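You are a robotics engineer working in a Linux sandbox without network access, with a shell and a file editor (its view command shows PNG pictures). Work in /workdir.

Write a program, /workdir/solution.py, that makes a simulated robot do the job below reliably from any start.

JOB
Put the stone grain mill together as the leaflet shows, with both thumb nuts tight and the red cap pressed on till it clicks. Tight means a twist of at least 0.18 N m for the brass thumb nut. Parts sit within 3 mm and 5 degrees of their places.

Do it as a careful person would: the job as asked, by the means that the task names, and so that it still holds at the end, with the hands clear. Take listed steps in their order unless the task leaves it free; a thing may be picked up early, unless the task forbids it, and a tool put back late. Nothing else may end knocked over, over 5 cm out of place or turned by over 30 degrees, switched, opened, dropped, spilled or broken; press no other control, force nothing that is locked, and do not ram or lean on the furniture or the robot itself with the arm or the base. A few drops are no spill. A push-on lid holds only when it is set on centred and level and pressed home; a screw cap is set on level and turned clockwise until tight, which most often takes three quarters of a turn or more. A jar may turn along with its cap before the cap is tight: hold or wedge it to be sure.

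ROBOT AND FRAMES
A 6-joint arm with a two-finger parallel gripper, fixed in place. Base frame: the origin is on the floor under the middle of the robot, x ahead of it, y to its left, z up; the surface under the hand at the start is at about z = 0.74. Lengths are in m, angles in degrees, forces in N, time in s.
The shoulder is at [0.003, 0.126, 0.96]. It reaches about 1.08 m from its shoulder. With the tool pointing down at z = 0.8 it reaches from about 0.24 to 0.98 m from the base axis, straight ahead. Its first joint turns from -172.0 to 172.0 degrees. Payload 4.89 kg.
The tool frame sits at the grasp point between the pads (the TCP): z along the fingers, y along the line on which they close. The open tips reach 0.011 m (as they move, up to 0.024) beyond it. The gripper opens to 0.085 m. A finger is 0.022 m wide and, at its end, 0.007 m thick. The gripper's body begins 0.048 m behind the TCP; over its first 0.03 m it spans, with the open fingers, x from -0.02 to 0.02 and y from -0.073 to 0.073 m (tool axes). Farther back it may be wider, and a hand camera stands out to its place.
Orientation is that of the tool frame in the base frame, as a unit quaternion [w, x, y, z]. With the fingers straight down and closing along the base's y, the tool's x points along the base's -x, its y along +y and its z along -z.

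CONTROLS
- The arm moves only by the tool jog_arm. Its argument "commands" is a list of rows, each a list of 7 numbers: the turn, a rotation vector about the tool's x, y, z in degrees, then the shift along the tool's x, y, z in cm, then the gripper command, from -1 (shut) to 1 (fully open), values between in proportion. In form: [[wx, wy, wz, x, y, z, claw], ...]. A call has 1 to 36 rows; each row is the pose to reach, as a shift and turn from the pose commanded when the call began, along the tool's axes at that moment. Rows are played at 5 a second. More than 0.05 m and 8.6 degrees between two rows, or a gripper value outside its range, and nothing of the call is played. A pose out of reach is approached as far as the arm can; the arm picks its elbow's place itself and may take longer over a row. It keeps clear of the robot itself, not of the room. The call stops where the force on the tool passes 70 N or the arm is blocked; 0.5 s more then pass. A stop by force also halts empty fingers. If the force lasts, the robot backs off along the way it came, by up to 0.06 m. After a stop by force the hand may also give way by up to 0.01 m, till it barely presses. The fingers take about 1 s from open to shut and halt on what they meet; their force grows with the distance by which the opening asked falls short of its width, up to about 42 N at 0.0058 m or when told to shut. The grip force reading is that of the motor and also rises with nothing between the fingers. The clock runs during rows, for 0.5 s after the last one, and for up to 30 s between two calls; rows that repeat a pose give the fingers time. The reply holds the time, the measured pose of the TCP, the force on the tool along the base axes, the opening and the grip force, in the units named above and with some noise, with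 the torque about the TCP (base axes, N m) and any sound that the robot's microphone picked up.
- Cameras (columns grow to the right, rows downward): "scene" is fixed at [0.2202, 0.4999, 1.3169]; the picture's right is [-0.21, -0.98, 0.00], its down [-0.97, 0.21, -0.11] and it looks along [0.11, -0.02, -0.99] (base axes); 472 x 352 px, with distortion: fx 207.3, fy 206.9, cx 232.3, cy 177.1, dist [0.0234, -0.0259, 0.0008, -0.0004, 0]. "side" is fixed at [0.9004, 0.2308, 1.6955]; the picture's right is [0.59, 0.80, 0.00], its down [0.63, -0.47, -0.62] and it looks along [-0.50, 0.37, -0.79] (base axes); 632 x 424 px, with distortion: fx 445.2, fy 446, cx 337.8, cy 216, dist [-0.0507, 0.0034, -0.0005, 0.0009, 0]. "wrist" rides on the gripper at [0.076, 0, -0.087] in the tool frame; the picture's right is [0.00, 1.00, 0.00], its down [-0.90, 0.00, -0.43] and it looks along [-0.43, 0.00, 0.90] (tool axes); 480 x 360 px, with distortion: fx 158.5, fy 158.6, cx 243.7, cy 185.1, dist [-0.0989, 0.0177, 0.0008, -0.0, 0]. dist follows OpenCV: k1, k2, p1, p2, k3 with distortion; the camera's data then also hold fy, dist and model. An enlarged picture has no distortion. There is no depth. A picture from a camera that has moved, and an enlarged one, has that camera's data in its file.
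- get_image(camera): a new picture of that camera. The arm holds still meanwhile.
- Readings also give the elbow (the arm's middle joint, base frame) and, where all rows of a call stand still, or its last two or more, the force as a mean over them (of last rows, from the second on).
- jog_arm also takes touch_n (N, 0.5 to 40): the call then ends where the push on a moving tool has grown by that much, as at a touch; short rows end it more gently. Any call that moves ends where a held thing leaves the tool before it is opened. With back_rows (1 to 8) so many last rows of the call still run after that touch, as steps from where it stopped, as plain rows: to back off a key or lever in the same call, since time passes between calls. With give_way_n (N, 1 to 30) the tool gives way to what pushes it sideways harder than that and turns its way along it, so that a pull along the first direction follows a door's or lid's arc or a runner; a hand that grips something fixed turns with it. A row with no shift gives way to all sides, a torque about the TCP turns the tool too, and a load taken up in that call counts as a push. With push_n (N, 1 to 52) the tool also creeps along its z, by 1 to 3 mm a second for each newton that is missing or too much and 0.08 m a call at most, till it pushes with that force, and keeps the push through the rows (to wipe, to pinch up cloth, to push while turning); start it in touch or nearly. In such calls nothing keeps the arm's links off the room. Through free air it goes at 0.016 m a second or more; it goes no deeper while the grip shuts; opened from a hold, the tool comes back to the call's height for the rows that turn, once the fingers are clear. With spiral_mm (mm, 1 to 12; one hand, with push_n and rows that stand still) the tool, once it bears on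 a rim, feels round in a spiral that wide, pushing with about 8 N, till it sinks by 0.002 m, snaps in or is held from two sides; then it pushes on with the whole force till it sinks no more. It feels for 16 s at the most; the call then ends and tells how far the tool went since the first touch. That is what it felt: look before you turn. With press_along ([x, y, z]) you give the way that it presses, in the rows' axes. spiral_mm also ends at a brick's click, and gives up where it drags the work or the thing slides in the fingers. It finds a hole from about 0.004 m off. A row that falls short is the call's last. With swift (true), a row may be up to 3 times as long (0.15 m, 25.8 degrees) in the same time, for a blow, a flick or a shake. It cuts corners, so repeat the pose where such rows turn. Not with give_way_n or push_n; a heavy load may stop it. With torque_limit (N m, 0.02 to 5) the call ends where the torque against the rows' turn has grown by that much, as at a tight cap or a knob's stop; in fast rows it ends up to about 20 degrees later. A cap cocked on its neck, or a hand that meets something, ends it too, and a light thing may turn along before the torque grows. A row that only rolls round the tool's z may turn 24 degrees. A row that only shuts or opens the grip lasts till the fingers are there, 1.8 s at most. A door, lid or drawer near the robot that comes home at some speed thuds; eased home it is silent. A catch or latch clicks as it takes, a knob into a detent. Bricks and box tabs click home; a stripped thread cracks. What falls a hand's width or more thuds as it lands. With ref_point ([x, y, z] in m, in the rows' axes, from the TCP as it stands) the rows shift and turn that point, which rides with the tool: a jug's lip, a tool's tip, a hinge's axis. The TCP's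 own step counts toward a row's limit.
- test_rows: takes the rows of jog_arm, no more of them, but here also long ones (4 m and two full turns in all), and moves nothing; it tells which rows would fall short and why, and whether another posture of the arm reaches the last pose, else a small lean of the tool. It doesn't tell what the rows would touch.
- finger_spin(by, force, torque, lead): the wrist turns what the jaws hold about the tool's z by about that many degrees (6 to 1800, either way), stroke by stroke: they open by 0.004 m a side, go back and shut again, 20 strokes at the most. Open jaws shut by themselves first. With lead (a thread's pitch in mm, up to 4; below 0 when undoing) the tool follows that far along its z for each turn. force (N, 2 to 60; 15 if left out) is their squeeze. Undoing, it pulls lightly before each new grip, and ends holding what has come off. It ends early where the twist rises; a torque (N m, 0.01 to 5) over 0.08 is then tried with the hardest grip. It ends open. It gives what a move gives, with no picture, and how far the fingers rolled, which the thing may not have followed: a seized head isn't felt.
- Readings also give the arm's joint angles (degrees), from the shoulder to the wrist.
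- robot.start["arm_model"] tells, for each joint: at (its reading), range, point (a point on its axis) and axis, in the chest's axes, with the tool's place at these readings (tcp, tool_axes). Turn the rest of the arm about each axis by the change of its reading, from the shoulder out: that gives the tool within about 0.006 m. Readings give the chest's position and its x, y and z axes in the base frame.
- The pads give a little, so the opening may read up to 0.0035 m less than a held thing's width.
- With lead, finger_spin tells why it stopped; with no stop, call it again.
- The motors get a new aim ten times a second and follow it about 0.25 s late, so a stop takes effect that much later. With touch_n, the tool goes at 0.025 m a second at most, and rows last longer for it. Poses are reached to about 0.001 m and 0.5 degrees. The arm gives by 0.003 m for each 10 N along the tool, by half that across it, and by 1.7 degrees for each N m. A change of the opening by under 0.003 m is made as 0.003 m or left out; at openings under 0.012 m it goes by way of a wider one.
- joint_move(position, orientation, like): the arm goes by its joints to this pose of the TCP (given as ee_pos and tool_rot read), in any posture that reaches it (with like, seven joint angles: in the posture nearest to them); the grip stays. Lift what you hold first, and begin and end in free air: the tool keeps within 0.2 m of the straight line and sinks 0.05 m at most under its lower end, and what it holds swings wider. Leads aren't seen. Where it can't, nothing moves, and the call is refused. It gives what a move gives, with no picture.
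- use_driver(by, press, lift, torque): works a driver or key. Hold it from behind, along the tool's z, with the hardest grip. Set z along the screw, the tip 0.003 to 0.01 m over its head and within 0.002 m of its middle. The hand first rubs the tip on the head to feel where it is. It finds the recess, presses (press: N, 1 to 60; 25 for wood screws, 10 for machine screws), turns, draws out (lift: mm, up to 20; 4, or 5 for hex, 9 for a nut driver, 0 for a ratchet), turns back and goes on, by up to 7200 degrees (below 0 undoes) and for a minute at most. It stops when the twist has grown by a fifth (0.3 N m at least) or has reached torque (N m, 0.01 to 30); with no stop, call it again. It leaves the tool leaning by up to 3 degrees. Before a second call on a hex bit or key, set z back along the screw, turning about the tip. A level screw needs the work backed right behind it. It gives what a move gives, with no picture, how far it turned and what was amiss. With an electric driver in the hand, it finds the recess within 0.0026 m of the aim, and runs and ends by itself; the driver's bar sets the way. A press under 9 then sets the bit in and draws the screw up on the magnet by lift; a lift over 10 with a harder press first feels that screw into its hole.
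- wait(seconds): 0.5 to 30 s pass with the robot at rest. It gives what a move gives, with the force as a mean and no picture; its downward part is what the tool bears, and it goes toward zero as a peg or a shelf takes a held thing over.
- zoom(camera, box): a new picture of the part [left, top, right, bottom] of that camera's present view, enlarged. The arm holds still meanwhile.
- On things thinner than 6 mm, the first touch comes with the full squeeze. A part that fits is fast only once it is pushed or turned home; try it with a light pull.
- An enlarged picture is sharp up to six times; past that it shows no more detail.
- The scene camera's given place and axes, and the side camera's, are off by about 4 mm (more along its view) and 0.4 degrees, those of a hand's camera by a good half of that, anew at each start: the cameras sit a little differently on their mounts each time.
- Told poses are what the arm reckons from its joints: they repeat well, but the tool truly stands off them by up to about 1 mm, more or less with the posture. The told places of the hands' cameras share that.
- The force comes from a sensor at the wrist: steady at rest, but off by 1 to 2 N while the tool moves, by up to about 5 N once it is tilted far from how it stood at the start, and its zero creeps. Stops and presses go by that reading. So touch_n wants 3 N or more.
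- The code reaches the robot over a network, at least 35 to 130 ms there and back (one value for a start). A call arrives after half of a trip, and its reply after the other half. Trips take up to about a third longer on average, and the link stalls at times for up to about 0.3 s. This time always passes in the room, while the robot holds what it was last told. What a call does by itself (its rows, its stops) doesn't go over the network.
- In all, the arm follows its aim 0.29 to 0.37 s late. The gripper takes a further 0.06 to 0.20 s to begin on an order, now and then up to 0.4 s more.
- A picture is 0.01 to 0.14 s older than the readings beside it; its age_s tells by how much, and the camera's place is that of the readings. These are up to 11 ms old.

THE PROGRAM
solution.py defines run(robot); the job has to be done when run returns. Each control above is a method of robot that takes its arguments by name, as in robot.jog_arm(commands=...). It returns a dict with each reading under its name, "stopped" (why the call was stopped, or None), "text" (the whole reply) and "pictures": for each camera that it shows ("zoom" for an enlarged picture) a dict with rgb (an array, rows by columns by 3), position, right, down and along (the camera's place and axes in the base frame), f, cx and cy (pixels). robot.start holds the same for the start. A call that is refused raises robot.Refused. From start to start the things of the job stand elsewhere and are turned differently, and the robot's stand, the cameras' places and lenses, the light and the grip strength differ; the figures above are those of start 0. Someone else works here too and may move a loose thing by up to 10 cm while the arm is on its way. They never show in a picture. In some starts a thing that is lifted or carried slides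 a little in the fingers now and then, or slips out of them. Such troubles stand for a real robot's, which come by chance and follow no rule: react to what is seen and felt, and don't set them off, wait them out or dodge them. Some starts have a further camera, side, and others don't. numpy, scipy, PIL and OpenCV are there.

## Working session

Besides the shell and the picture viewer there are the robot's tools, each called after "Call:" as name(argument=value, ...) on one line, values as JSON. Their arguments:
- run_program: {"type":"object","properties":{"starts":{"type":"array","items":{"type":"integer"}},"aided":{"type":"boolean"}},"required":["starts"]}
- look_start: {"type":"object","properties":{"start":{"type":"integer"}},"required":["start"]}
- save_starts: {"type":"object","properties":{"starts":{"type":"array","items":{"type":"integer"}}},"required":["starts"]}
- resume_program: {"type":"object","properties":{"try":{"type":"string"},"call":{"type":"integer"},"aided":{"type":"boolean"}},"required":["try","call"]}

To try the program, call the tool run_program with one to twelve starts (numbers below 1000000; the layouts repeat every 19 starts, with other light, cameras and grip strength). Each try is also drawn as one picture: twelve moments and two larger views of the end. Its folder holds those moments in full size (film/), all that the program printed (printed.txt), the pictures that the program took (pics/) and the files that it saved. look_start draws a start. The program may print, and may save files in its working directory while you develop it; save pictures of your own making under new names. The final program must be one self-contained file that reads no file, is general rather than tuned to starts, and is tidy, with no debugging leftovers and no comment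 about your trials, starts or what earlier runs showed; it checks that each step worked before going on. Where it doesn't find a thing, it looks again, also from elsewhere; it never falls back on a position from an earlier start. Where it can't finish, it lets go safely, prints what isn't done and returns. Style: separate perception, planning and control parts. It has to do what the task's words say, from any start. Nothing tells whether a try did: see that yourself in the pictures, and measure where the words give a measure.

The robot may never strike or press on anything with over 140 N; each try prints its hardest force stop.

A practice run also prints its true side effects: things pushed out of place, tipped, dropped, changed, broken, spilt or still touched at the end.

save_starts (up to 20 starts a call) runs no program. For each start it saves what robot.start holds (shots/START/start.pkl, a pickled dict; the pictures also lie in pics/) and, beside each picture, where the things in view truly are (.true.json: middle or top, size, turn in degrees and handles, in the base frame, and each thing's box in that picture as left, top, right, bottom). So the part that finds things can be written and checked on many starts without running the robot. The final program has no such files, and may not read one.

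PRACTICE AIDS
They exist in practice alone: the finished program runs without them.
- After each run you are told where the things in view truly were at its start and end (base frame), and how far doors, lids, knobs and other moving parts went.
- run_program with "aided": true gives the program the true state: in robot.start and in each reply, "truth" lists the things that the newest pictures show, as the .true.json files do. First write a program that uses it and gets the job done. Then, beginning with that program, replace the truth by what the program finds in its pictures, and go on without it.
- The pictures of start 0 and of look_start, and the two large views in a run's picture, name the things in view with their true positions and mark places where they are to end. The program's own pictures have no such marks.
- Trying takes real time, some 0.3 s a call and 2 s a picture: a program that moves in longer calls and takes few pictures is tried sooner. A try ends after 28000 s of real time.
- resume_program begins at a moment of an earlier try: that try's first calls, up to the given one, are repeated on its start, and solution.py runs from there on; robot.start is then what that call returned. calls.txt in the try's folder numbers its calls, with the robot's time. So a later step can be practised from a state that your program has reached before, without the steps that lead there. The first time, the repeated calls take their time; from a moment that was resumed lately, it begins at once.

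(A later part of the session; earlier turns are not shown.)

View /workdir/m1.png

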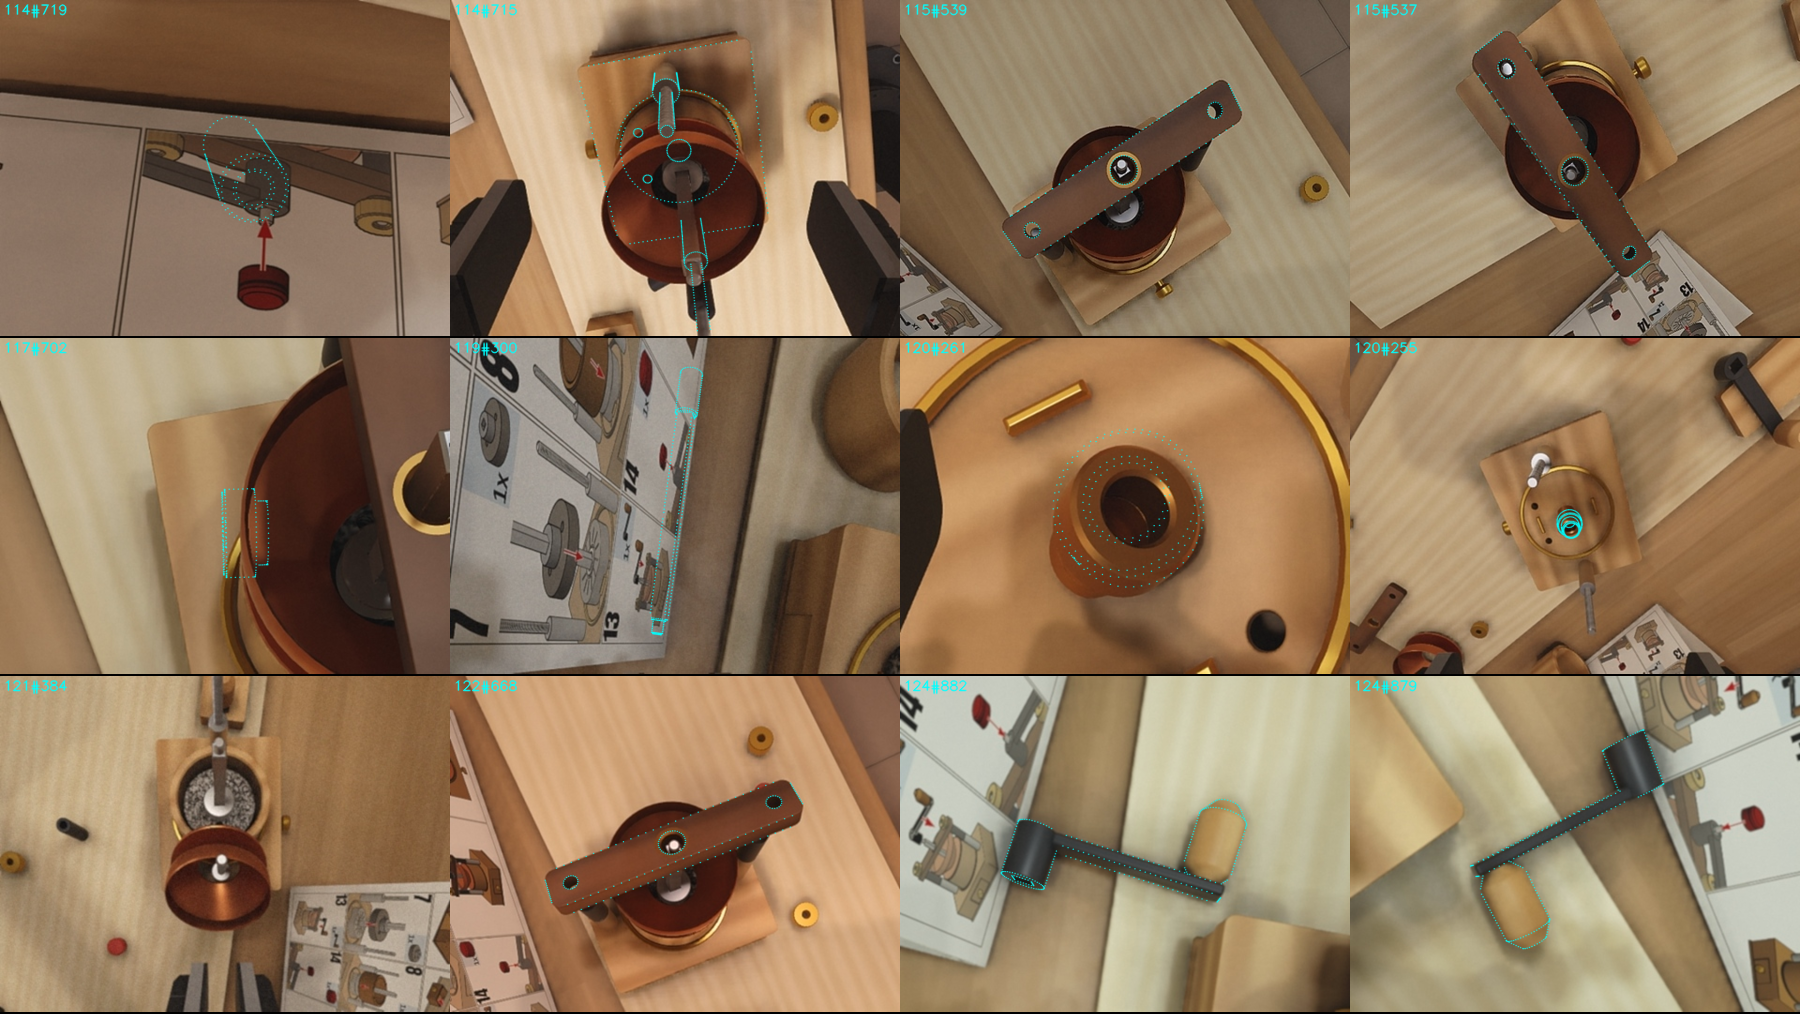

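```bash
cd /workdir; for s in 114 119 120; do echo == $s; grep -E "found|MISSING|see (sleeve|spindle|bronze)|improved|review missing|SETBACK" runs/031_start$s/log.txt | awk -v s=$s '(s==114 && /#(49|5[0-4])/ ) || (s==114 && /found/) || (s==119 && !/#1[0-9][0-9] |#[0-9][0-9] /) || (s==120 && /#(1[6-9]|2)|found/)' | tail -22 | cut -c1-170; done; grep -A14 "#1$" runs/031_start121/log.txt | head -8; head -12 runs/031_start121/log.txt | cut -c1-250
```

```text
== 114
    see sleeve #50 e0.65 p0.37 s1.14 d[-0.08  0.01  0.09  0.09 -0.11 -0.  ]
    see sleeve #50 e0.66 p0.39 s1.16 d[-0.2  -0.02  0.   -0.05  0.17 -0.  ]
   bed stone found [ 17.84 517.44  11.03] yaw 178.6 tilt 0.2 cpu 17 [([0.018, 0.518, 0.762], 0)]
   white ring found [215.1  428.83   6.3 ] yaw -0.3 tilt 0.0 cpu 21 [([0.215, 0.429, 0.756], 0)]
   sleeve found [533.1  711.02  19.88] yaw -7.6 tilt 13.7 cpu 3 [([0.308, 0.382, 0.777], 0), ([0.202, 0.537, 0.76], 90)]
    see sleeve #499 e0.71 p0.43 s1.16 d[ 0.72 -0.26  0.06 -0.22 -0.23 -0.71]
    see sleeve #509 e0.18 p0.46 s0.99 d[ -0.2    5.33  -6.12   0.97  -2.78 -12.02]
!!! SETBACK the sleeve isn't where it was #509
   sleeve found [532.63 710.8   19.83] yaw -8.4 tilt 13.4 cpu 2 [([0.302, 0.497, 0.899], 0), ([0.202, 0.537, 0.76], 90)]
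    see sleeve #539 e0.14 p0.46 s1.14 d[-3.02 -0.11  0.04 -1.11  1.24  6.35]
!!! SETBACK the sleeve isn't where it was #539
   sleeve found [532.71 710.79  19.86] yaw -10.4 tilt 13.5 cpu 2 [([0.302, 0.497, 0.899], 0), ([0.202, 0.537, 0.76], 90)]
   sleeve found [533.85 710.73  20.42] yaw -12.2 tilt 13.7 cpu 2 [([0.302, 0.497, 0.899], 0), ([0.202, 0.537, 0.76], 90)]
   sleeve found [533.84 710.72  20.22] yaw -11.6 tilt 13.8 cpu 2 [([0.302, 0.497, 0.899], 0), ([0.202, 0.537, 0.76], 90)]
   sleeve found [533.59 710.99  19.67] yaw -14.4 tilt 14.0 cpu 2 [([0.302, 0.497, 0.899], 0), ([0.202, 0.537, 0.76], 90)]
   sleeve found [533.3  710.96  19.41] yaw -15.8 tilt 14.0 cpu 2 [([0.302, 0.497, 0.899], 0), ([0.202, 0.537, 0.76], 90)]
   sleeve found [534.39 711.11  19.46] yaw -17.0 tilt 14.0 cpu 2 [([0.302, 0.497, 0.899], 0), ([0.202, 0.537, 0.76], 90)]
== 119
!!! SETBACK forced #208
   spindle found [150.76 587.53  10.08] yaw -89.9 tilt 91.9 cpu 116 [([0.325, 0.621, 0.806], 55)]
    see spindle #236 e0.40 p0.93 s0.85 d[-1.07 -4.55  1.07 -0.15 -0.17 -7.59]
!!! SETBACK no way is found to move the spindle #236
   spindle found [508.99 715.22  -3.01] yaw -86.9 tilt 90.5 cpu 114 [([0.325, 0.621, 0.806], 55)]
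    see spindle #264 e0.65 p0.75 s0.22 d[-0.79 -5.74 -0.04  0.63  0.13 -0.5 ]
    improved spindle e0.76 p0.82 s0.20 d[ -0.68   0.09  -1.1   -0.72  -0.88 -23.38]
!!! SETBACK no way is found to move the spindle #264
    see spindle #272 e0.76 p0.80 s0.16 d[ 0.08 -0.18 -3.28 -0.05  0.01 -0.11]
!!! SETBACK no way is found to move the spindle #272
    see spindle #279 e0.74 p0.81 s0.17 d[ 0.01  0.11 -2.86  0.04  0.06 -0.1 ]
    improved spindle e0.75 p0.81 s0.19 d[-0.06  0.08 -0.94 -0.01 -0.1  -1.93]
!!! SETBACK no way is found to move the spindle #279
    see spindle #286 e0.73 p0.81 s0.20 d[ 0.08 -0.19 -1.32 -0.05 -0.12 -0.01]
!!! SETBACK no way is found to move the spindle #286
    see spindle #293 e0.74 p0.77 s0.21 d[-0.37  0.68 -1.22  0.47  0.34 -0.52]
    improved spindle e0.75 p0.81 s0.22 d[ -1.32   2.18  -1.19  -0.47  -0.55 -23.8 ]
!!! SETBACK no way is found to move the spindle #293
    see spindle #300 e0.72 p0.82 s0.16 d[ 0.9  -0.99 -2.39 -0.09 -0.1  -0.03]
    improved spindle e0.79 p0.82 s0.12 d[ 0.22 -0.28  0.46  0.07  0.11  0.92]
Not done: spindle, white ring, runner stone, casing, hopper, sleeve, sleeve, bridge bar, thumb nut, thumb nut, crank, red cap; no way is found to move the spindle.
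!!! SETBACK no way is found to move the spindle #300
== 120
    see bronze bush #199 e0.23 p0.53 s0.79 d[ 0.36 -0.29 -0.8  -0.27 -1.99 18.38]
!!! SETBACK the bronze bush isn't where it was #199
   bronze bush found [556.47 519.6   75.18] yaw 14.3 tilt 172.8 cpu 33 [([0.554, 0.515, 0.82], 35)]
    see bronze bush #211 e0.35 p0.47 s1.14 d[ -0.2   -0.62   0.92  -0.14   1.82 -11.46]
    see bronze bush #211 e0.19 p0.50 s0.80 d[-0.21  0.14 -0.1   0.2  -0.38  3.11]
!!! SETBACK the bronze bush isn't where it was #211
   bronze bush found [556.44 519.35  76.32] yaw 14.1 tilt 172.7 cpu 32 [([0.554, 0.515, 0.82], 35)]
    see bronze bush #224 e0.39 p0.51 s1.12 d[-0.43 -0.58  0.83 -0.44  0.99 -6.59]
    see bronze bush #224 e0.23 p0.53 s0.79 d[ 0.37 -0.17 -1.08 -0.23 -2.13 15.33]
!!! SETBACK the bronze bush isn't where it was #224
   bronze bush found [555.26 521.15  72.51] yaw 7.9 tilt 179.7 cpu 27 [([0.554, 0.515, 0.82], 35)]
    see bronze bush #237 e0.38 p0.47 s1.15 d[ 0.45  1.15 -0.28 -0.5   0.06 19.7 ]
    see bronze bush #237 e0.41 p0.47 s0.80 d[ 0.94 -1.94 -4.1  -6.85 -3.38  8.59]
!!! SETBACK no way is found to move the bronze bush #237
   bronze bush found [555.32 520.77  72.49] yaw 9.3 tilt 179.7 cpu 27 [([0.554, 0.515, 0.82], 35)]
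    see bronze bush #250 e0.39 p0.47 s1.16 d[ 0.55  0.92 -0.07  0.21  0.1  -0.76]
    see bronze bush #250 e0.43 p0.47 s0.80 d[ 0.04 -2.21 -5.13 -7.59  0.41 12.  ]
!!! SETBACK no way is found to move the bronze bush #250
   bronze bush found [556.09 519.74  75.79] yaw 18.1 tilt 173.1 cpu 26 [([0.554, 0.515, 0.82], 35)]
    see bronze bush #261 e0.38 p0.53 s1.14 d[ 0.97  0.18 -0.24 -0.33  0.1  -1.36]
    see bronze bush #261 e0.31 p0.52 s0.79 d[ 0.46 -0.21 -0.11 -0.03 -1.36 12.68]
!!! SETBACK the bronze bush isn't where it was #261
!!! SETBACK no place is found to look from #1
survey [] #2 t=3
!!! SETBACK no place is found to look from #3
survey [] #4 t=6
  cam [-0.28  1.86 -3.14 -0.09  0.13 -0.08] stand [282.55 582.91 752.79] yaw -171.6 tilt 0.1 missing []
do ['flour catcher'] #34 t=69
shift_stand [] #34 t=69
    see stand #40 e0.71 p0.57 s0.37 d[-0.51 -0.53  0.68  0.02 -0.02  0.22]
survey [] #0 t=0
!!! SETBACK no place is found to look from #1
survey [] #2 t=3
!!! SETBACK no place is found to look from #3
survey [] #4 t=6
  cam [-0.28  1.86 -3.14 -0.09  0.13 -0.08] stand [282.55 582.91 752.79] yaw -171.6 tilt 0.1 missing []
do ['flour catcher'] #34 t=69
shift_stand [] #34 t=69
    see stand #40 e0.71 p0.57 s0.37 d[-0.51 -0.53  0.68  0.02 -0.02  0.22]
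pick ['flour catcher'] #40 t=107
    see flour catcher #45 e0.64 p0.64 s0.85 d[-0.19 -0.11 -0.4   0.01 -0.23  0.1 ]
    see flour catcher #54 e0.52 p0.40 s0.59 d[-0.18  0.82 -0.48 -1.16  0.2   0.05]
```

```bash
cd /workdir; ls; ls dev src; wc -l src/*.py; cat dev/build.sh
```

```text
all_truth.txt
dev
m1.png
m2.png
m3.png
pics
runs
shots
solution.py
src
start0
dev:
alib.py
base.py
build.sh
cal2.pkl
cal4.pkl
cal_all.pkl
dbg.py
dims.py
dims3.py
ed.py
fit0.py
kin.py
leaf_all.pkl
lib.py
log.py
mosaic.py
old_b_models.py
resume.py
scene0.pkl
scene1.pkl
scene10.pkl
scene11.pkl
scene12.pkl
scene13.pkl
scene14.pkl
scene15.pkl
scene16.pkl
scene17.pkl
scene18.pkl
scene2.pkl
scene3.pkl
scene4.pkl
scene5.pkl
scene6.pkl
scene7.pkl
scene8.pkl
scene9.pkl
scenes.py
sheet.py
src_023
src_026
src_027
src_028
surveys.py
t_board.py
t_board2.py
t_c1.py
t_c2.py
t_c3.py
t_c4.py
t_c5.py
t_cal.py
t_dims1.py
t_dims2.py
t_edges.py
t_fallen.py
t_fetch.py
t_find.py
t_grip.py
t_hand.py
t_hand2.py
t_kin.py
t_l.py
t_leaf.py
t_map.py
t_nan.py
t_ortho.py
t_paint.py
t_plan.py
t_plan2.py
t_plan3.py
t_plan4.py
t_scene.py
t_show.py
t_show2.py
t_stand.py
t_stats.py
t_world.py
tab.py
truths.py
unsnap.py
x1.py
x10.py
x11.py
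x2.py
x3.py
x4.py
x5.py
x6.py
x7.py
x8.py
x9.py

src:
0_head.py
a_geometry.py
b_shapes.py
c_vision.py
d_search.py
e_scene.py
f_kinematics.py
g_planner.py
h_arm.py
i_worker.py
j_job.py
    10 src/0_head.py
   202 src/a_geometry.py
   210 src/b_shapes.py
   221 src/c_vision.py
   158 src/d_search.py
   320 src/e_scene.py
   114 src/f_kinematics.py
   501 src/g_planner.py
   109 src/h_arm.py
   274 src/i_worker.py
   217 src/j_job.py
  2336 total
#!/bin/bash
# usage: build.sh [extra dev files...]
cd /workdir; cat src/*.py "$@" > solution.py; python3 -c "import ast;ast.parse(open('solution.py').read())"; wc -l solution.py
```

```bash
cd /workdir; cat src/e_scene.py
```

```text
# ======================================================================================
# Perception: what stands where
# ======================================================================================

class Thing:
    """Something in the room. Its pose is kept relative to what bears it: the room (None), the stand or the arm.

    A missing thing keeps the pose in which it was last known. One that has tumbled may lie anyhow.
    """

    def __init__(self, model, pose=None):
        self.model, self.local, self.bearer, self.missing, self.tumbled = model, pose, None, pose is None, False

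    @property
    def pose(self):
        return self.local if self.bearer is None else self.bearer.pose @ self.local

    @property
    def middle(self):
        return carry(self.pose, self.model.body.middle)

    @property
    def skin(self):
        return carry(self.pose, self.model.body.skin(6 * MM))

    def put(self, pose, bearer=None):
        self.local, self.bearer, self.missing = pose if bearer is None else inv(bearer.pose) @ pose, bearer, False

    def lose(self):
        self.put(self.pose)
        self.missing, self.tumbled = True, self.model is not STAND


def solids_of(things):
    return [(thing.model.body, thing.pose) for thing in things]


class Find(namedtuple("Find", "model pose edges paint shown")):
    """A fitted pose, how well the pictures bear out its edges and its paints, and what share of it they show."""

    @property
    def sure(self):
        return self.edges > 0.5 and self.paint > 0.25 and self.shown > (0.1 if self.model is STAND else 0.2)

    @property
    def score(self):
        return np.nan_to_num(self.edges) + 0.3 * self.paint


def best_of(finds):
    return max(finds, key=lambda find: find.score)


def level_pivot(model, pose):
    """The frame in the middle of a model that has the room's axes."""
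    return inv(pose) @ shift(*carry(pose, model.body.middle))


def examine(model, pose, views, spreads, reach=0.0, pivot=None, others=()):
    """Fit a model with the first of the spreads, or with a later, looser one that does clearly better."""
    pivot = level_pivot(model, pose) if pivot is None else pivot
    best, support = None, np.nan
    for spread in spreads:
        fitted, edges = fit(model, pose, views, spread, reach, pivot, others)
        if best is None or edges > support + 0.025:
            best, support = fitted, edges
    shown = max(len(Sighting(view, model, best, others)) for view in views) / sum(len(edge[0]) for edge in model.edges)
    return Find(model, best, support, paint_support(model, best, views, others), shown)


def improve(find, views, spread, changes, pivot=None, others=()):
    """Fit anew after each of some changes to a find's pose, for as long as one of them does clearly better."""
    for _ in range(3):
        frame = level_pivot(find.model, find.pose) if pivot is None else pivot
        best = best_of([examine(find.model, find.pose @ frame @ change @ inv(frame), views, [spread], 3 * MM, pivot,
                                others) for change in changes])
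        if best.score < find.score + 0.02 or best.shown < 0.6 * find.shown:
            break
        find = best
    return find


class Grip:
    """Keeps track of how a part sits between the pads, where it may slide and swing."""

    FREE, CLOSE = leeway(2, 0.7, 4, 1, 5, 1), leeway(0.7, 0.7, 0.3, 0.4, 0.5, 0.7)
    SLIDES = [*[shift(z=z * MM) for z in (3, 7, 12)], *[turn("y", angle) for angle in (5, -5, 12, -12, 20, -20)]]

    def __init__(self, thing, tool, width):
        self.thing, self.seen, self.edges = thing, None, 0.0
        self.pinch = shift(z=tip_reach(width) - 5 * MM) @ turn("y", np.arcsin(-tool[2, 0]) / DEGREE)

    @property
    def sights(self):
        """The (point, radius) balls that have to be pictured."""
        if self.thing.model is SPINDLE:
            return [(carry(self.thing.pose, z * MM * UP), 30 * MM) for z in (14, 155)]
        return [(self.thing.middle, self.thing.model.body.radius + 10 * MM)]

    def update(self, views, others):
        """Correct the part's pose; whether it has slid since the last look. If it isn't seen, it has tumbled."""
        thing, pivot = self.thing, inv(self.thing.local) @ self.pinch
        tool, slid = thing.bearer.pose, False
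        find = free = examine(thing.model, thing.pose, views, [self.FREE], 6 * MM, pivot, others)
        if self.seen is not None:
            find = examine(thing.model, tool @ self.seen, views, [self.CLOSE], 0.0, pivot, others)
        if not find.edges > max(0.45, self.edges - 0.06, free.edges - 0.08):
            free = improve(free, views, self.FREE, self.SLIDES, pivot, others)
            find = find if find.edges > free.edges - 0.08 else free
        thing.tumbled = not find.edges > 0.38
        if thing.tumbled:
            return True
        if self.seen is not None:
            sightings = [Sighting(view, thing.model, find.pose) for view in views]
            slid = any(len(seen) and seen.apart(find.pose, tool @ self.seen) > 0.9 * MM for seen in sightings)
        if slid:
            thing.local = inv(tool) @ find.pose @ inv(self.seen) @ thing.local
        self.seen, self.edges = inv(tool) @ find.pose, find.edges
        thing.put(fit(thing.model, thing.pose, views, self.CLOSE, 2 * MM, pivot, others)[0], thing.bearer)
        return slid


class Scene:
    """The things of the job, as last seen."""

    RESTING = leeway(4, 4, 0.8, 0.3, 0.3, 5), leeway(4, 4, 4, 4, 4, 5)
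    TWISTS = [turn("z", 4), turn("z", -4)]
    TILTS = [*[turn(axis, angle) for axis in "xy" for angle in (12, -12)], shift(z=6 * MM), shift(z=-6 * MM), *TWISTS]
    # Turns by which a part may be mistaken from afar.
    LOOKALIKES = {SPINDLE: (22, 45, 67), RUNNER: range(15, 180, 15)}
    # Heights above the board, in mm, at which a fallen part is looked for: anywhere, and on the mill.
    LOW_LIFTS, HIGH_LIFTS = (0, -12, 10, 20, 32), (62, 72, 82, 101, 120, 132, 146, 166, 184)

    def __init__(self):
        self.camera = Camera()
        self.fixtures = self.board, self.table, self.leaflet = Thing(BOARD), Thing(TABLE), Thing(LEAFLET)
        self.board.local = shift(z=TABLE_HEIGHT + 11 * MM)
        self.stand, self.holder = Thing(STAND), Thing(HOLDER)
        self.parts = [Thing(model) for model in (DRAWER, BUSH, BED, SPINDLE, RING, RUNNER, CASING, HOPPER,
                                                 SLEEVE, SLEEVE, BRIDGE, NUT, NUT, CRANK, CAP)]
        self.drawer = self.parts[0]

    @property
    def ground(self):
        return self.board.pose[2, 3]

    @property
    def loose(self):
        """The things that stand by themselves, found or not."""
        return [thing for thing in (self.stand, self.holder, *self.parts) if thing.bearer is None]

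    @property
    def missing(self):
        return [thing for thing in self.loose if thing.missing]

    @property
    def mill(self):
        return [self.stand, *[part for part in self.parts if part.bearer is self.stand]]

    def fitted(self, model):
        return next(thing for thing in self.mill if thing.model is model)

    def standing(self, *without):
        """Everything with a known place that isn't in the hand."""
        return [thing for thing in (*self.fixtures, self.stand, self.holder, *self.parts)
                if thing.bearer in (None, self.stand) and not (thing.bearer or thing).missing and thing not in without]

    def hiding(self, *without):
        return solids_of(self.standing(self.board, self.table, *without))

    def find_board(self, views, base):
        """Look for the board all round the robot's base. Its y is made to point away from the robot."""
        mosaic = Mosaic(views, base[:2] - 1.1, base[:2] + 1.1, self.ground, cell=6 * MM)
        find = best_of([examine(BOARD, pose, views, [leeway(10, 10, 3, 0, 0, 3)], 10 * MM)
                        for pose in mosaic.likely_poses(BOARD, 0, 4)])
        if find.edges > 0.45 and find.paint > 0.3:
            self._set_board(max(BOARD.turned(find.pose), key=lambda pose: pose[:3, 1] @ (pose[:3, 3] - base)))

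    def _set_board(self, pose):
        self.board.put(pose)
        self.table.put(pose)

    def refit_board(self, views, z_spread):
        """Correct the board's pose, and take its colour as the measure for all others."""
        self._set_board(fit(BOARD, self.board.pose, views, leeway(8, 8, z_spread, 0, 0, 2), 10 * MM)[0])
        points = carry(self.board.pose, grid(spaced(-0.4, 0.4, 0.02), spaced(-0.15, 0.15, 0.02), [0]))
        colours = [view.sample(view.pixels(points))[view.shows(points)] for view in views]
        self.camera.board_colour = np.median(np.vstack(colours), axis=0)

    def find_leaflet(self, views):
        behind, yaw = carry(self.board.pose, np.array([0, 0.3, -7 * MM])), heading(self.board.pose)
        mosaic = Mosaic(views, behind[:2] - 0.7, behind[:2] + 0.7, behind[2], cell=5 * MM)
        find = best_of([examine(LEAFLET, pose, views, [leeway(12, 12, 2, 0, 0, 5)], 15 * MM)
                        for pose in mosaic.likely_poses(LEAFLET, 0, 12, (yaw - 40, yaw + 40))])
        if find.edges > 0.6:
            self.leaflet.put(find.pose)

    def calibrate(self, views):
        """Find the camera's true place, the stand's front and the board's height from views all round the stand."""
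        for reach in (8 * MM, 0.0):
            pose, _ = fit(STAND, self.stand.pose, views, leeway(6, 6, 6, 0.1, 0.1, 2), reach, camera=self.camera)
            find = best_of([examine(STAND, pose @ turn("z", yaw), views, [leeway(2, 2, 2, 0.1, 0.1, 1)])
                            for yaw in (0, 180)])
            self.stand.put(find.pose)
        if find.sure:
            self._set_board(shift(z=find.pose[2, 3] - self.ground) @ self.board.pose)
        self.stand.missing = not find.sure

    def search(self, views, things, near=None):
        """Look for missing things near a point, or all over the board."""
        corners = carry(self.board.pose, grid([-0.5, 0.5], [-0.22, 0.3], [0])) if near is None else [near]
        margin = 0.0 if near is None else 0.22
        patches = [(np.min(corners, axis=0) - margin, np.max(corners, axis=0) + margin, self.LOW_LIFTS)]
        if not self.stand.missing and any(thing.tumbled for thing in things):
            patches.append((self.stand.middle - 0.12, self.stand.middle + 0.12, self.HIGH_LIFTS))
        mosaics = [(Mosaic(views, low[:2], high[:2], self.ground), lifts) for low, high, lifts in patches]
        kinds = {thing.model: thing for thing in sorted(things, key=lambda thing: thing.tumbled)}
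        finds = [find for thing in kinds.values() for find in self._finds(thing, self._guesses(thing, mosaics), views)]
        for find in sorted(finds, key=lambda find: -find.score):
            wanted = [thing for thing in things if thing.missing and thing.model is find.model]
            if wanted and find.sure and self._is_possible(find):
                wanted[0].put(find.pose)

    def _guesses(self, thing, mosaics):
        """Poses in which a missing thing may be: where the mosaics suggest it, and where it was or has fallen."""
        model, poses = thing.model, []
        rests = range(len(model.rests)) if thing.tumbled or model is CRANK else [0]
        if model is SPINDLE and not self.holder.missing:
            poses += [self.holder.pose @ shift(z=4 * MM) @ turn("z", yaw) for yaw in (0, *self.LOOKALIKES[SPINDLE])]
        if thing.tumbled:
            poses += [pose for mosaic, lifts in mosaics for lift in lifts for rest in rests
                      for pose in mosaic.likely_poses(model, rest, 2 if lift else 5, lift=lift * MM)]
        elif not poses:
            poses += [pose for rest in rests for pose in mosaics[0][0].likely_poses(model, rest, 5)]
        if thing.local is None:
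            return poses
        if model is STAND:
            poses = [pose @ turn("z", 180 * (pose[:3, 0] @ thing.pose[:3, 0] < 0)) for pose in poses]
        heights = spaced(0, 0.23, 6 * MM) + self.ground - thing.pose[2, 3] if thing.tumbled else [0]
        return poses + [shift(z=height) @ thing.pose for height in heights]

    def _finds(self, thing, poses, views):
        def hiding(pose):
            borne = [(part.model.body, pose @ part.local) for part in self.parts if part.bearer is thing]
            return borne + self.hiding(self.holder)

        finds = [examine(thing.model, pose, views, self.RESTING, 4 * MM, others=hiding(pose)) for pose in poses]
        if thing.tumbled:
            likely = sorted((find for find in finds if find.shown > 0.2 and self._is_possible(find, 8 * MM)),
                            key=lambda find: -find.score)[:4]
            finds += [improve(find, views, self.RESTING[1], self.TILTS, others=hiding(None)) for find in likely]
        return finds

    def _is_possible(self, find, slack=0.0):
        """Whether a find rests on something and is clear of what is known; the mill and the holder may take a part."""
        points, borne = carry(find.pose, find.model.body.skin(5 * MM)), False
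        for thing in self.standing():
            gaps = thing.model.body.distance(points, 0.02, thing.pose) + slack
            borne |= gaps.min() < 9 * MM + 2 * slack
            nests = thing in self.mill and thing.model is not find.model
            sunk = np.mean(gaps < (-5 * MM if thing in self.fixtures else -2 * MM * nests)) > 0.03
            twin = norm(thing.middle - points.mean(axis=0)) < 8 * MM and not nests
            if (sunk or twin) and not (thing is self.holder and find.model in (SPINDLE, CRANK)):
                return False
        return borne

    def confirm(self, thing, views):
        """Correct the pose of a loose thing from close views; it counts as missing if they don't show it there."""
        model, others = thing.model, self.hiding(thing, self.holder)
        turns = [about(model.body.middle, turn("z", yaw)) for yaw in self.LOOKALIKES.get(model, ())]
        turns += [model.flip] if thing.tumbled and model in (BUSH, NUT, CAP) else []
        find = examine(model, thing.pose, views, self.RESTING, 6 * MM, others=others)
        if thing.tumbled or not find.edges > 0.56:
            find = improve(find, views, self.RESTING[1], self.TILTS if thing.tumbled else self.TWISTS, others=others)
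        find = best_of([find, *[examine(model, find.pose @ change, views, self.RESTING, others=others)
                                for change in turns]])
        thing.missing = not (find.edges > 0.5 and find.paint > 0.1 and find.shown > 0.12)
        if not thing.missing:
            thing.put(find.pose)
        return not thing.missing

    def review(self, view, around):
        """Whether a view bears out the loose things near a point; any that it should show and doesn't is missing."""
        near = [thing for thing in self.loose
                if not thing.missing and norm((thing.middle - around)[:2]) < 0.22 and thing is not self.holder]
        for thing in near:
            find = examine(thing.model, thing.pose, [view], [leeway(2, 2, 1, 0.3, 0.3, 2)], 3 * MM,
                           others=self.hiding(thing, self.holder))
            thing.missing = find.shown > (0.15 if thing is self.stand else 0.4) and find.score < 0.42
        return not any(thing.missing for thing in near)

    def confirm_stand(self, wide, close):
        """Correct the stand's pose from a wide view and close ones; it counts as missing if they don't show it."""
        stand, spread = self.stand, leeway(3, 3, 0.5, 0.05, 0.05, 2)
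        level, others = shift(*stand.pose[:2, 3], self.ground) @ turn("z", heading(stand.pose)), self.hiding(stand)
        find = examine(STAND, level, [wide, *close], [spread], others=others)
        if not find.edges > 0.56:
            rough = examine(STAND, level, [wide], [leeway(6, 6, 0.5, 0.05, 0.05, 4)], 12 * MM, others=others)
            find = best_of([find, examine(STAND, rough.pose, [wide, *close], [spread], others=others)])
            find = improve(find, [wide, *close], spread, self.TWISTS, others=others)
        stand.missing = not find.edges > 0.4
        if not stand.missing:
            stand.put(find.pose)
        return not stand.missing

    def refine_guide(self, part, views):
        """Correct the pose of a fitted part within the play that it has."""
        spread = leeway(0.6, 0.6, 0.5, 0.3, 0.3, 4) if part.model is SPINDLE else leeway(0.7, 0.7, 0.5, 0.1, 0.1, 0)
        find = examine(part.model, part.pose, views, [spread], 4 * MM, SAME, self.hiding(part))
        if find.edges > 0.4:
            part.put(find.pose, self.stand)

    def find_fitted(self, part, views, way):
        """The best fit for a part on the mill, which is tried as it was left and shifted along its way in."""
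        spread = leeway(0.4, 2, 0.1, 0.05, 0.05, 0.2) if part is self.drawer else leeway(1.5, 1.5, 2, 1, 1, 2)
        others, shifts = self.hiding(part), [shift(*offset * MM * way) for offset in (4, -4, 10, -10)]
        find = examine(part.model, part.pose, views, [spread], 3 * MM, SAME, others)
        return improve(find, views, spread, shifts, SAME, others)
```

```bash
cd /workdir; cat src/i_worker.py
```

```text
# ======================================================================================
# Control: looking, picking up and setting down
# ======================================================================================

class Worker:
    """The arm at work in the scene."""

    ATTEMPTS = 8
    # Where, in notches of the arm across the way in, a part is tried if it doesn't go in at once.
    PROBES = sorted((probe for probe in grid(range(-2, 3), range(-2, 3)) if 0 < norm(probe) < 2.5), key=norm)

    def __init__(self, robot):
        self.arm, self.scene, self.kinematics = Arm(robot), Scene(), Kinematics(robot.start)
        self.planner = Planner(self.kinematics, self.scene, self.arm)
        self.router = Router(self.kinematics, self.scene, self.arm)
        self.held = self.hold = self.grip = None
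        self.setback, self.setbacks_in_hand = None, 0

    def persist(self, action, *arguments):
        """Carry out an action, and begin it anew after each setback."""
        for _ in range(self.ATTEMPTS):
            try:
                if self.setback:
                    self.regroup()
                return action(*arguments)
            except Setback as setback:
                self.setback = setback
        raise self.setback

    def regroup(self):
        """After a setback, note what has become of the held part and draw back into free air."""
        setback, self.setback = self.setback, None
        self.setbacks_in_hand += 1
        if self.held and (self.held is self.scene.stand or isinstance(setback, Dropped)):
            self.let_go().lose()
        self.rise()

    def travel(self, goal):
        route = self.router.route(goal)
        if route is None:
            raise Setback("there is no clear way for the arm")
        flight, descent = route
        self.arm.aim = self.arm.pose
        if not (self.arm.follow(flight) and self.arm.follow(descent, touch_n=10)):
            raise Setback(f"the arm was stopped on its way: {self.arm.reading['stopped']}")

    def rise(self, height=0.0):
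        """Lift a held part clear of the mill, or the empty hand a little and on to that height above the board."""
        arm = self.arm
        arm.aim = arm.pose
        if self.held:
            for offset in self.planner.way_clear(self.held):
                if offset.any() and not arm.slide(self.router.within_reach(offset), touch_n=8):
                    raise Setback(f"the {self.abandon().model.name} doesn't come free")
        else:
            arm.slide(self.router.within_reach(max(height - self.router.headroom(arm.pose), self.planner.HOVER) * UP))

    def look(self, point, radius, at_held=False):
        blockers = [(hand_body(self.arm.width), self.arm.pose)]
        blockers += solids_of([self.held]) if self.held and not at_held else []
        return View(self.arm.picture(point, radius), self.scene.camera, blockers)

    def look_from_above(self, spots, height, radius):
        """Views of (target, way of looking, way that is down in the picture) spots, as far as they can be had."""
        views = []
        for target, way, down in spots:
            pose = self.router.viewpoint(target, height, way, down)
            if pose is not None and self.router.route(pose):
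                self.travel(pose)
                views.append(self.look(target, radius))
        if not views:
            raise Setback("no place is found to look from")
        return views

    def look_around(self, target, yaws, height, radius):
        outwards = unit((target - self.kinematics.root) * [1, 1, 0])
        downs = [carry(turn("z", yaw), outwards) for yaw in yaws]
        return self.look_from_above([(target, unit(-UP - 0.35 * np.cos(2.8 * index + 1) * down), down)
                                     for index, down in enumerate(downs)], height, radius)

    def sweep_board(self, offset=0.0):
        board = self.scene.board.pose
        rows = [([-0.3, -0.1, 0.1, 0.3], -0.05, 0.4, 0.21), ([0.27, 0, -0.27], 0.13, 0.45, 0.28)]
        return [view for places, y, height, radius in rows for view in self.look_from_above(
            [(carry(board, np.array([x + offset, y - offset, 0])), -UP, board[:3, 1]) for x in places], height, radius)]

    def look_closely(self, tool, thing, focus, radius, frame):
        """Views from near a tool pose of a thing round a focus; each takes in the frame, a (point, radius) ball."""
        views = []
        for pose in self.router.outlooks(tool, thing, focus, radius):
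            self.travel(pose)
            views.append(self.look(*frame))
        if not views:
            raise Setback(f"no place is found from which to look at the {thing.model.name}")
        return views

    def survey(self):
        """Find the board, calibrate the camera on the stand, and find everything else."""
        scene, base, wide = self.scene, self.kinematics.root * [1, 1, 0], []
        outwards = unit((self.arm.pose[:3, 3] - base) * [1, 1, 0])
        scene.board.missing = scene.stand.missing = True
        self.rise(0.34)
        for yaws in ((35, 0, -35), (-70, -15, 15, 70), (105, 0, -105)):
            if scene.board.missing:
                ways = [carry(turn("z", yaw), outwards) for yaw in yaws]
                spots = [(base + 0.62 * way + scene.ground * UP, -UP, way) for way in ways]
                wide += self.look_from_above(spots, 0.55, 1)
                scene.find_board(wide, base)
        if scene.board.missing:
            raise Setback("the board with the parts isn't found")
        views = self.sweep_board()
        scene.refit_board(views, 5)
        scene.search(views, [scene.stand])
        if not scene.stand.missing:
            scene.calibrate(self.look_around(scene.stand.middle - 0.02 * UP, (-130, -65, 0, 65, 130), 0.3, 0.115))
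        if scene.stand.missing:
            raise Setback("the stand isn't found")
        scene.refit_board(views, 0)
        scene.find_leaflet(views + wide)
        scene.search(views, [scene.holder])
        scene.search(views, scene.missing)

    def find_missing(self):
        """Look for whatever is missing: near its last place, then all over the board, then once more from elsewhere."""
        scene = self.scene
        if scene.stand.missing:
            self.rise(0.28)
        for thing in scene.missing:
            if thing.missing and thing.local is not None:
                last = thing.middle * [1, 1, 0] + scene.ground * UP
                scene.search(self.look_around(last, (-60, 0, 60), 0.42, 0.22), scene.missing, last)
        for offset in (0.04, -0.04):
            if scene.missing:
                scene.search(self.sweep_board(offset), scene.missing)
            for thing in scene.missing:
                thing.tumbled = thing in scene.parts
        if scene.stand.missing:
            raise Setback("the stand isn't found")

    def check_surroundings(self, point):
        if not self.scene.review(self.look(point, 1), point):
            raise Setback("things aren't where they were")

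    def plan_transfer(self, thing, seat):
        transfer = self.planner.transfer(thing, seat)
        if transfer is None or transfer.blockers:
            raise Setback(f"there is no room to take the {thing.model.name}")
        return transfer

    def grasp(self, thing, seat):
        """Take hold of a thing so that it can go to the seat, after a close look at it and at what stands round it."""
        arm, hover, radius = self.arm, shift(z=self.planner.HOVER), thing.model.body.radius + 15 * MM
        arm.set_opening(OPEN)
        _, hold, pose, tool, *_ = self.plan_transfer(thing, seat)
        views = self.look_closely(hover @ tool, thing, carry(pose, hold.at[:3, 3]), 2 * radius, (thing.middle, radius))
        if not self.scene.confirm(thing, views):
            raise Setback(f"the {thing.model.name} isn't where it was")
        _, hold, pose, tool, *_ = self.plan_transfer(thing, seat)
        arm.set_opening(hold.wide)
        self.travel(hover @ tool)
        arm.trim(hover @ tool, 0 * UP)
        self.check_surroundings(thing.middle)
        arm.glide(tool, touch_n=3)
        if norm((arm.pose - tool)[:3, 3]) > 2.5 * MM:
            raise Setback(f"the fingers met something on their way to the {thing.model.name}")
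        arm.set_opening(0)
        if not max(hold.width - 4.5 * MM, 1.5 * MM) < arm.width < hold.width + 3 * MM:
            arm.set_opening(hold.wide)
            thing.missing = True
            raise Setback(f"the fingers missed the {thing.model.name}")
        thing.put(hold.centred(pose, arm.pose), arm)
        self.held, self.hold, self.grip = thing, hold, Grip(thing, arm.pose, hold.width)
        arm.loaded, self.setbacks_in_hand = True, 0

    def pick(self, thing, seat):
        self.grasp(thing, seat)
        self.measure_held()
        self.rise()

    def measure_held(self):
        """See how the held part sits in the fingers; whether it has slid since the last look."""
        slid = self.grip.update([self.look(*ball, at_held=True) for ball in self.grip.sights], self.scene.hiding())
        if self.held.tumbled:
            raise Setback(f"the {self.held.model.name} isn't seen in the fingers")
        return slid

    def let_go(self, bearer=None):
        """Open the fingers; the thing that they held."""
        thing, self.held = self.held, None
        thing.put(thing.pose, bearer)
        thing.tumbled = thing.pose[2, 2] < 0.9
        self.arm.set_opening(self.hold.loose)
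        return thing

    def abandon(self):
        """Lower the held part till it bears, however it sits in the fingers, and let go; the thing that was held."""
        self.arm.slide(-(self.router.headroom(self.arm.pose) + 30 * MM) * UP, 4 * MM, touch_n=4)
        thing = self.let_go()
        thing.lose()
        return thing

    def tool_for(self, seat):
        tool = self.planner.delivery(self.held, self.hold, seat)
        if tool is None:
            raise Setback(f"the {self.held.model.name} can't be brought to its place")
        return tool

    def approach(self, seat):
        """Bring the held part over a seat, and see that all is as it was, there and in the fingers."""
        self.travel(seat.way[-1] @ self.tool_for(seat))
        self.check_surroundings(seat.poses[0][:3, 3])
        self.measure_held()

    def lower(self, seat):
        """Lower the held part into a seat till it bears, trying a little aside where it catches.

        A part that won't go the last few millimetres is left to settle by itself."""
        arm, part, tool, caught = self.arm, self.held, self.tool_for(seat), np.inf
        place, across = tool @ part.local, arm.NOTCH * np.array([np.cross(tool[:3, 1], UP), tool[:3, 1]])
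        mouth = shift(z=5 * MM - self.planner.STANDOFF) @ seat.way[-1] @ tool
        self.travel(mouth)
        arm.trim(mouth, part.local[:3, 3])
        while True:
            arm.slide(((place - arm.aim @ part.local)[2, 3] - 2.5 * MM) * UP, 2 * MM, touch_n=5)
            short = (part.pose - place)[2, 3]
            if 1.8 * MM < short < caught - 2 * MM:
                slid = self.measure_held()
                short = caught = (part.pose - place)[2, 3]
                above = shift(z=short + 2 * MM) @ place @ inv(part.local) if slid else shift(z=2 * MM) @ arm.pose
                probes = [np.zeros(2)] * slid + self.PROBES
            if short <= 1.8 * MM or short < 9 * MM and not probes:
                return
            if not probes:
                raise Setback(f"the {part.model.name} doesn't go down to its place")
            lifted = shift(z=2 * MM) @ arm.aim
            arm.follow([lifted, lifted, *straight(lifted, shift(*probes.pop(0) @ across) @ above, 5 * MM)])

    def set_down(self, seat):
        """Put the held part down in a waiting place: on the board, or in a hole of the holder."""
        holder = self.scene.holder
        if not holder.missing and holder not in seat.avoid:
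            before, hole = holder.pose, seat.poses[0][:3, 3] + 16 * MM * UP
            above = seat.way[-1] @ self.tool_for(seat)
            if not self.scene.confirm(holder, self.look_closely(above, holder, hole, 35 * MM, (hole, 60 * MM))):
                raise Setback("the holder isn't where it was")
            seat = seat._replace(poses=[holder.pose @ inv(before) @ pose for pose in seat.poses])
        self.approach(seat)
        self.lower(seat)
        self.let_go()
        self.rise()

    def move_aside(self, thing, goal=None):
        """Make the first move that gets a thing out of the way or, if a goal is given, handier for that goal."""
        move = self.planner.detour(thing, goal)
        if move is None:
            thing.tumbled, radius = True, thing.model.body.radius + 20 * MM
            self.scene.confirm(thing, self.look_around(thing.middle, (-90, 0, 90), 0.27, radius))
            raise Setback(f"no way is found to move the {thing.model.name}")
        self.pick(*move)
        self.set_down(move[1])

    def put_away(self):
        """Set the held part down in a waiting place or, if that can't be done, on any free spot."""
        if not self.held.tumbled and self.setbacks_in_hand < 4:
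            for seat in self.planner.parkings(self.held):
                if self.planner.delivery(self.held, self.hold, seat) is not None:
                    return self.set_down(seat)
        tool = self.router.over_spot(self.held, self.planner.free_spots(self.held))
        if tool is not None and self.router.route(tool):
            self.travel(tool)
        self.abandon()
        return self.rise()
```

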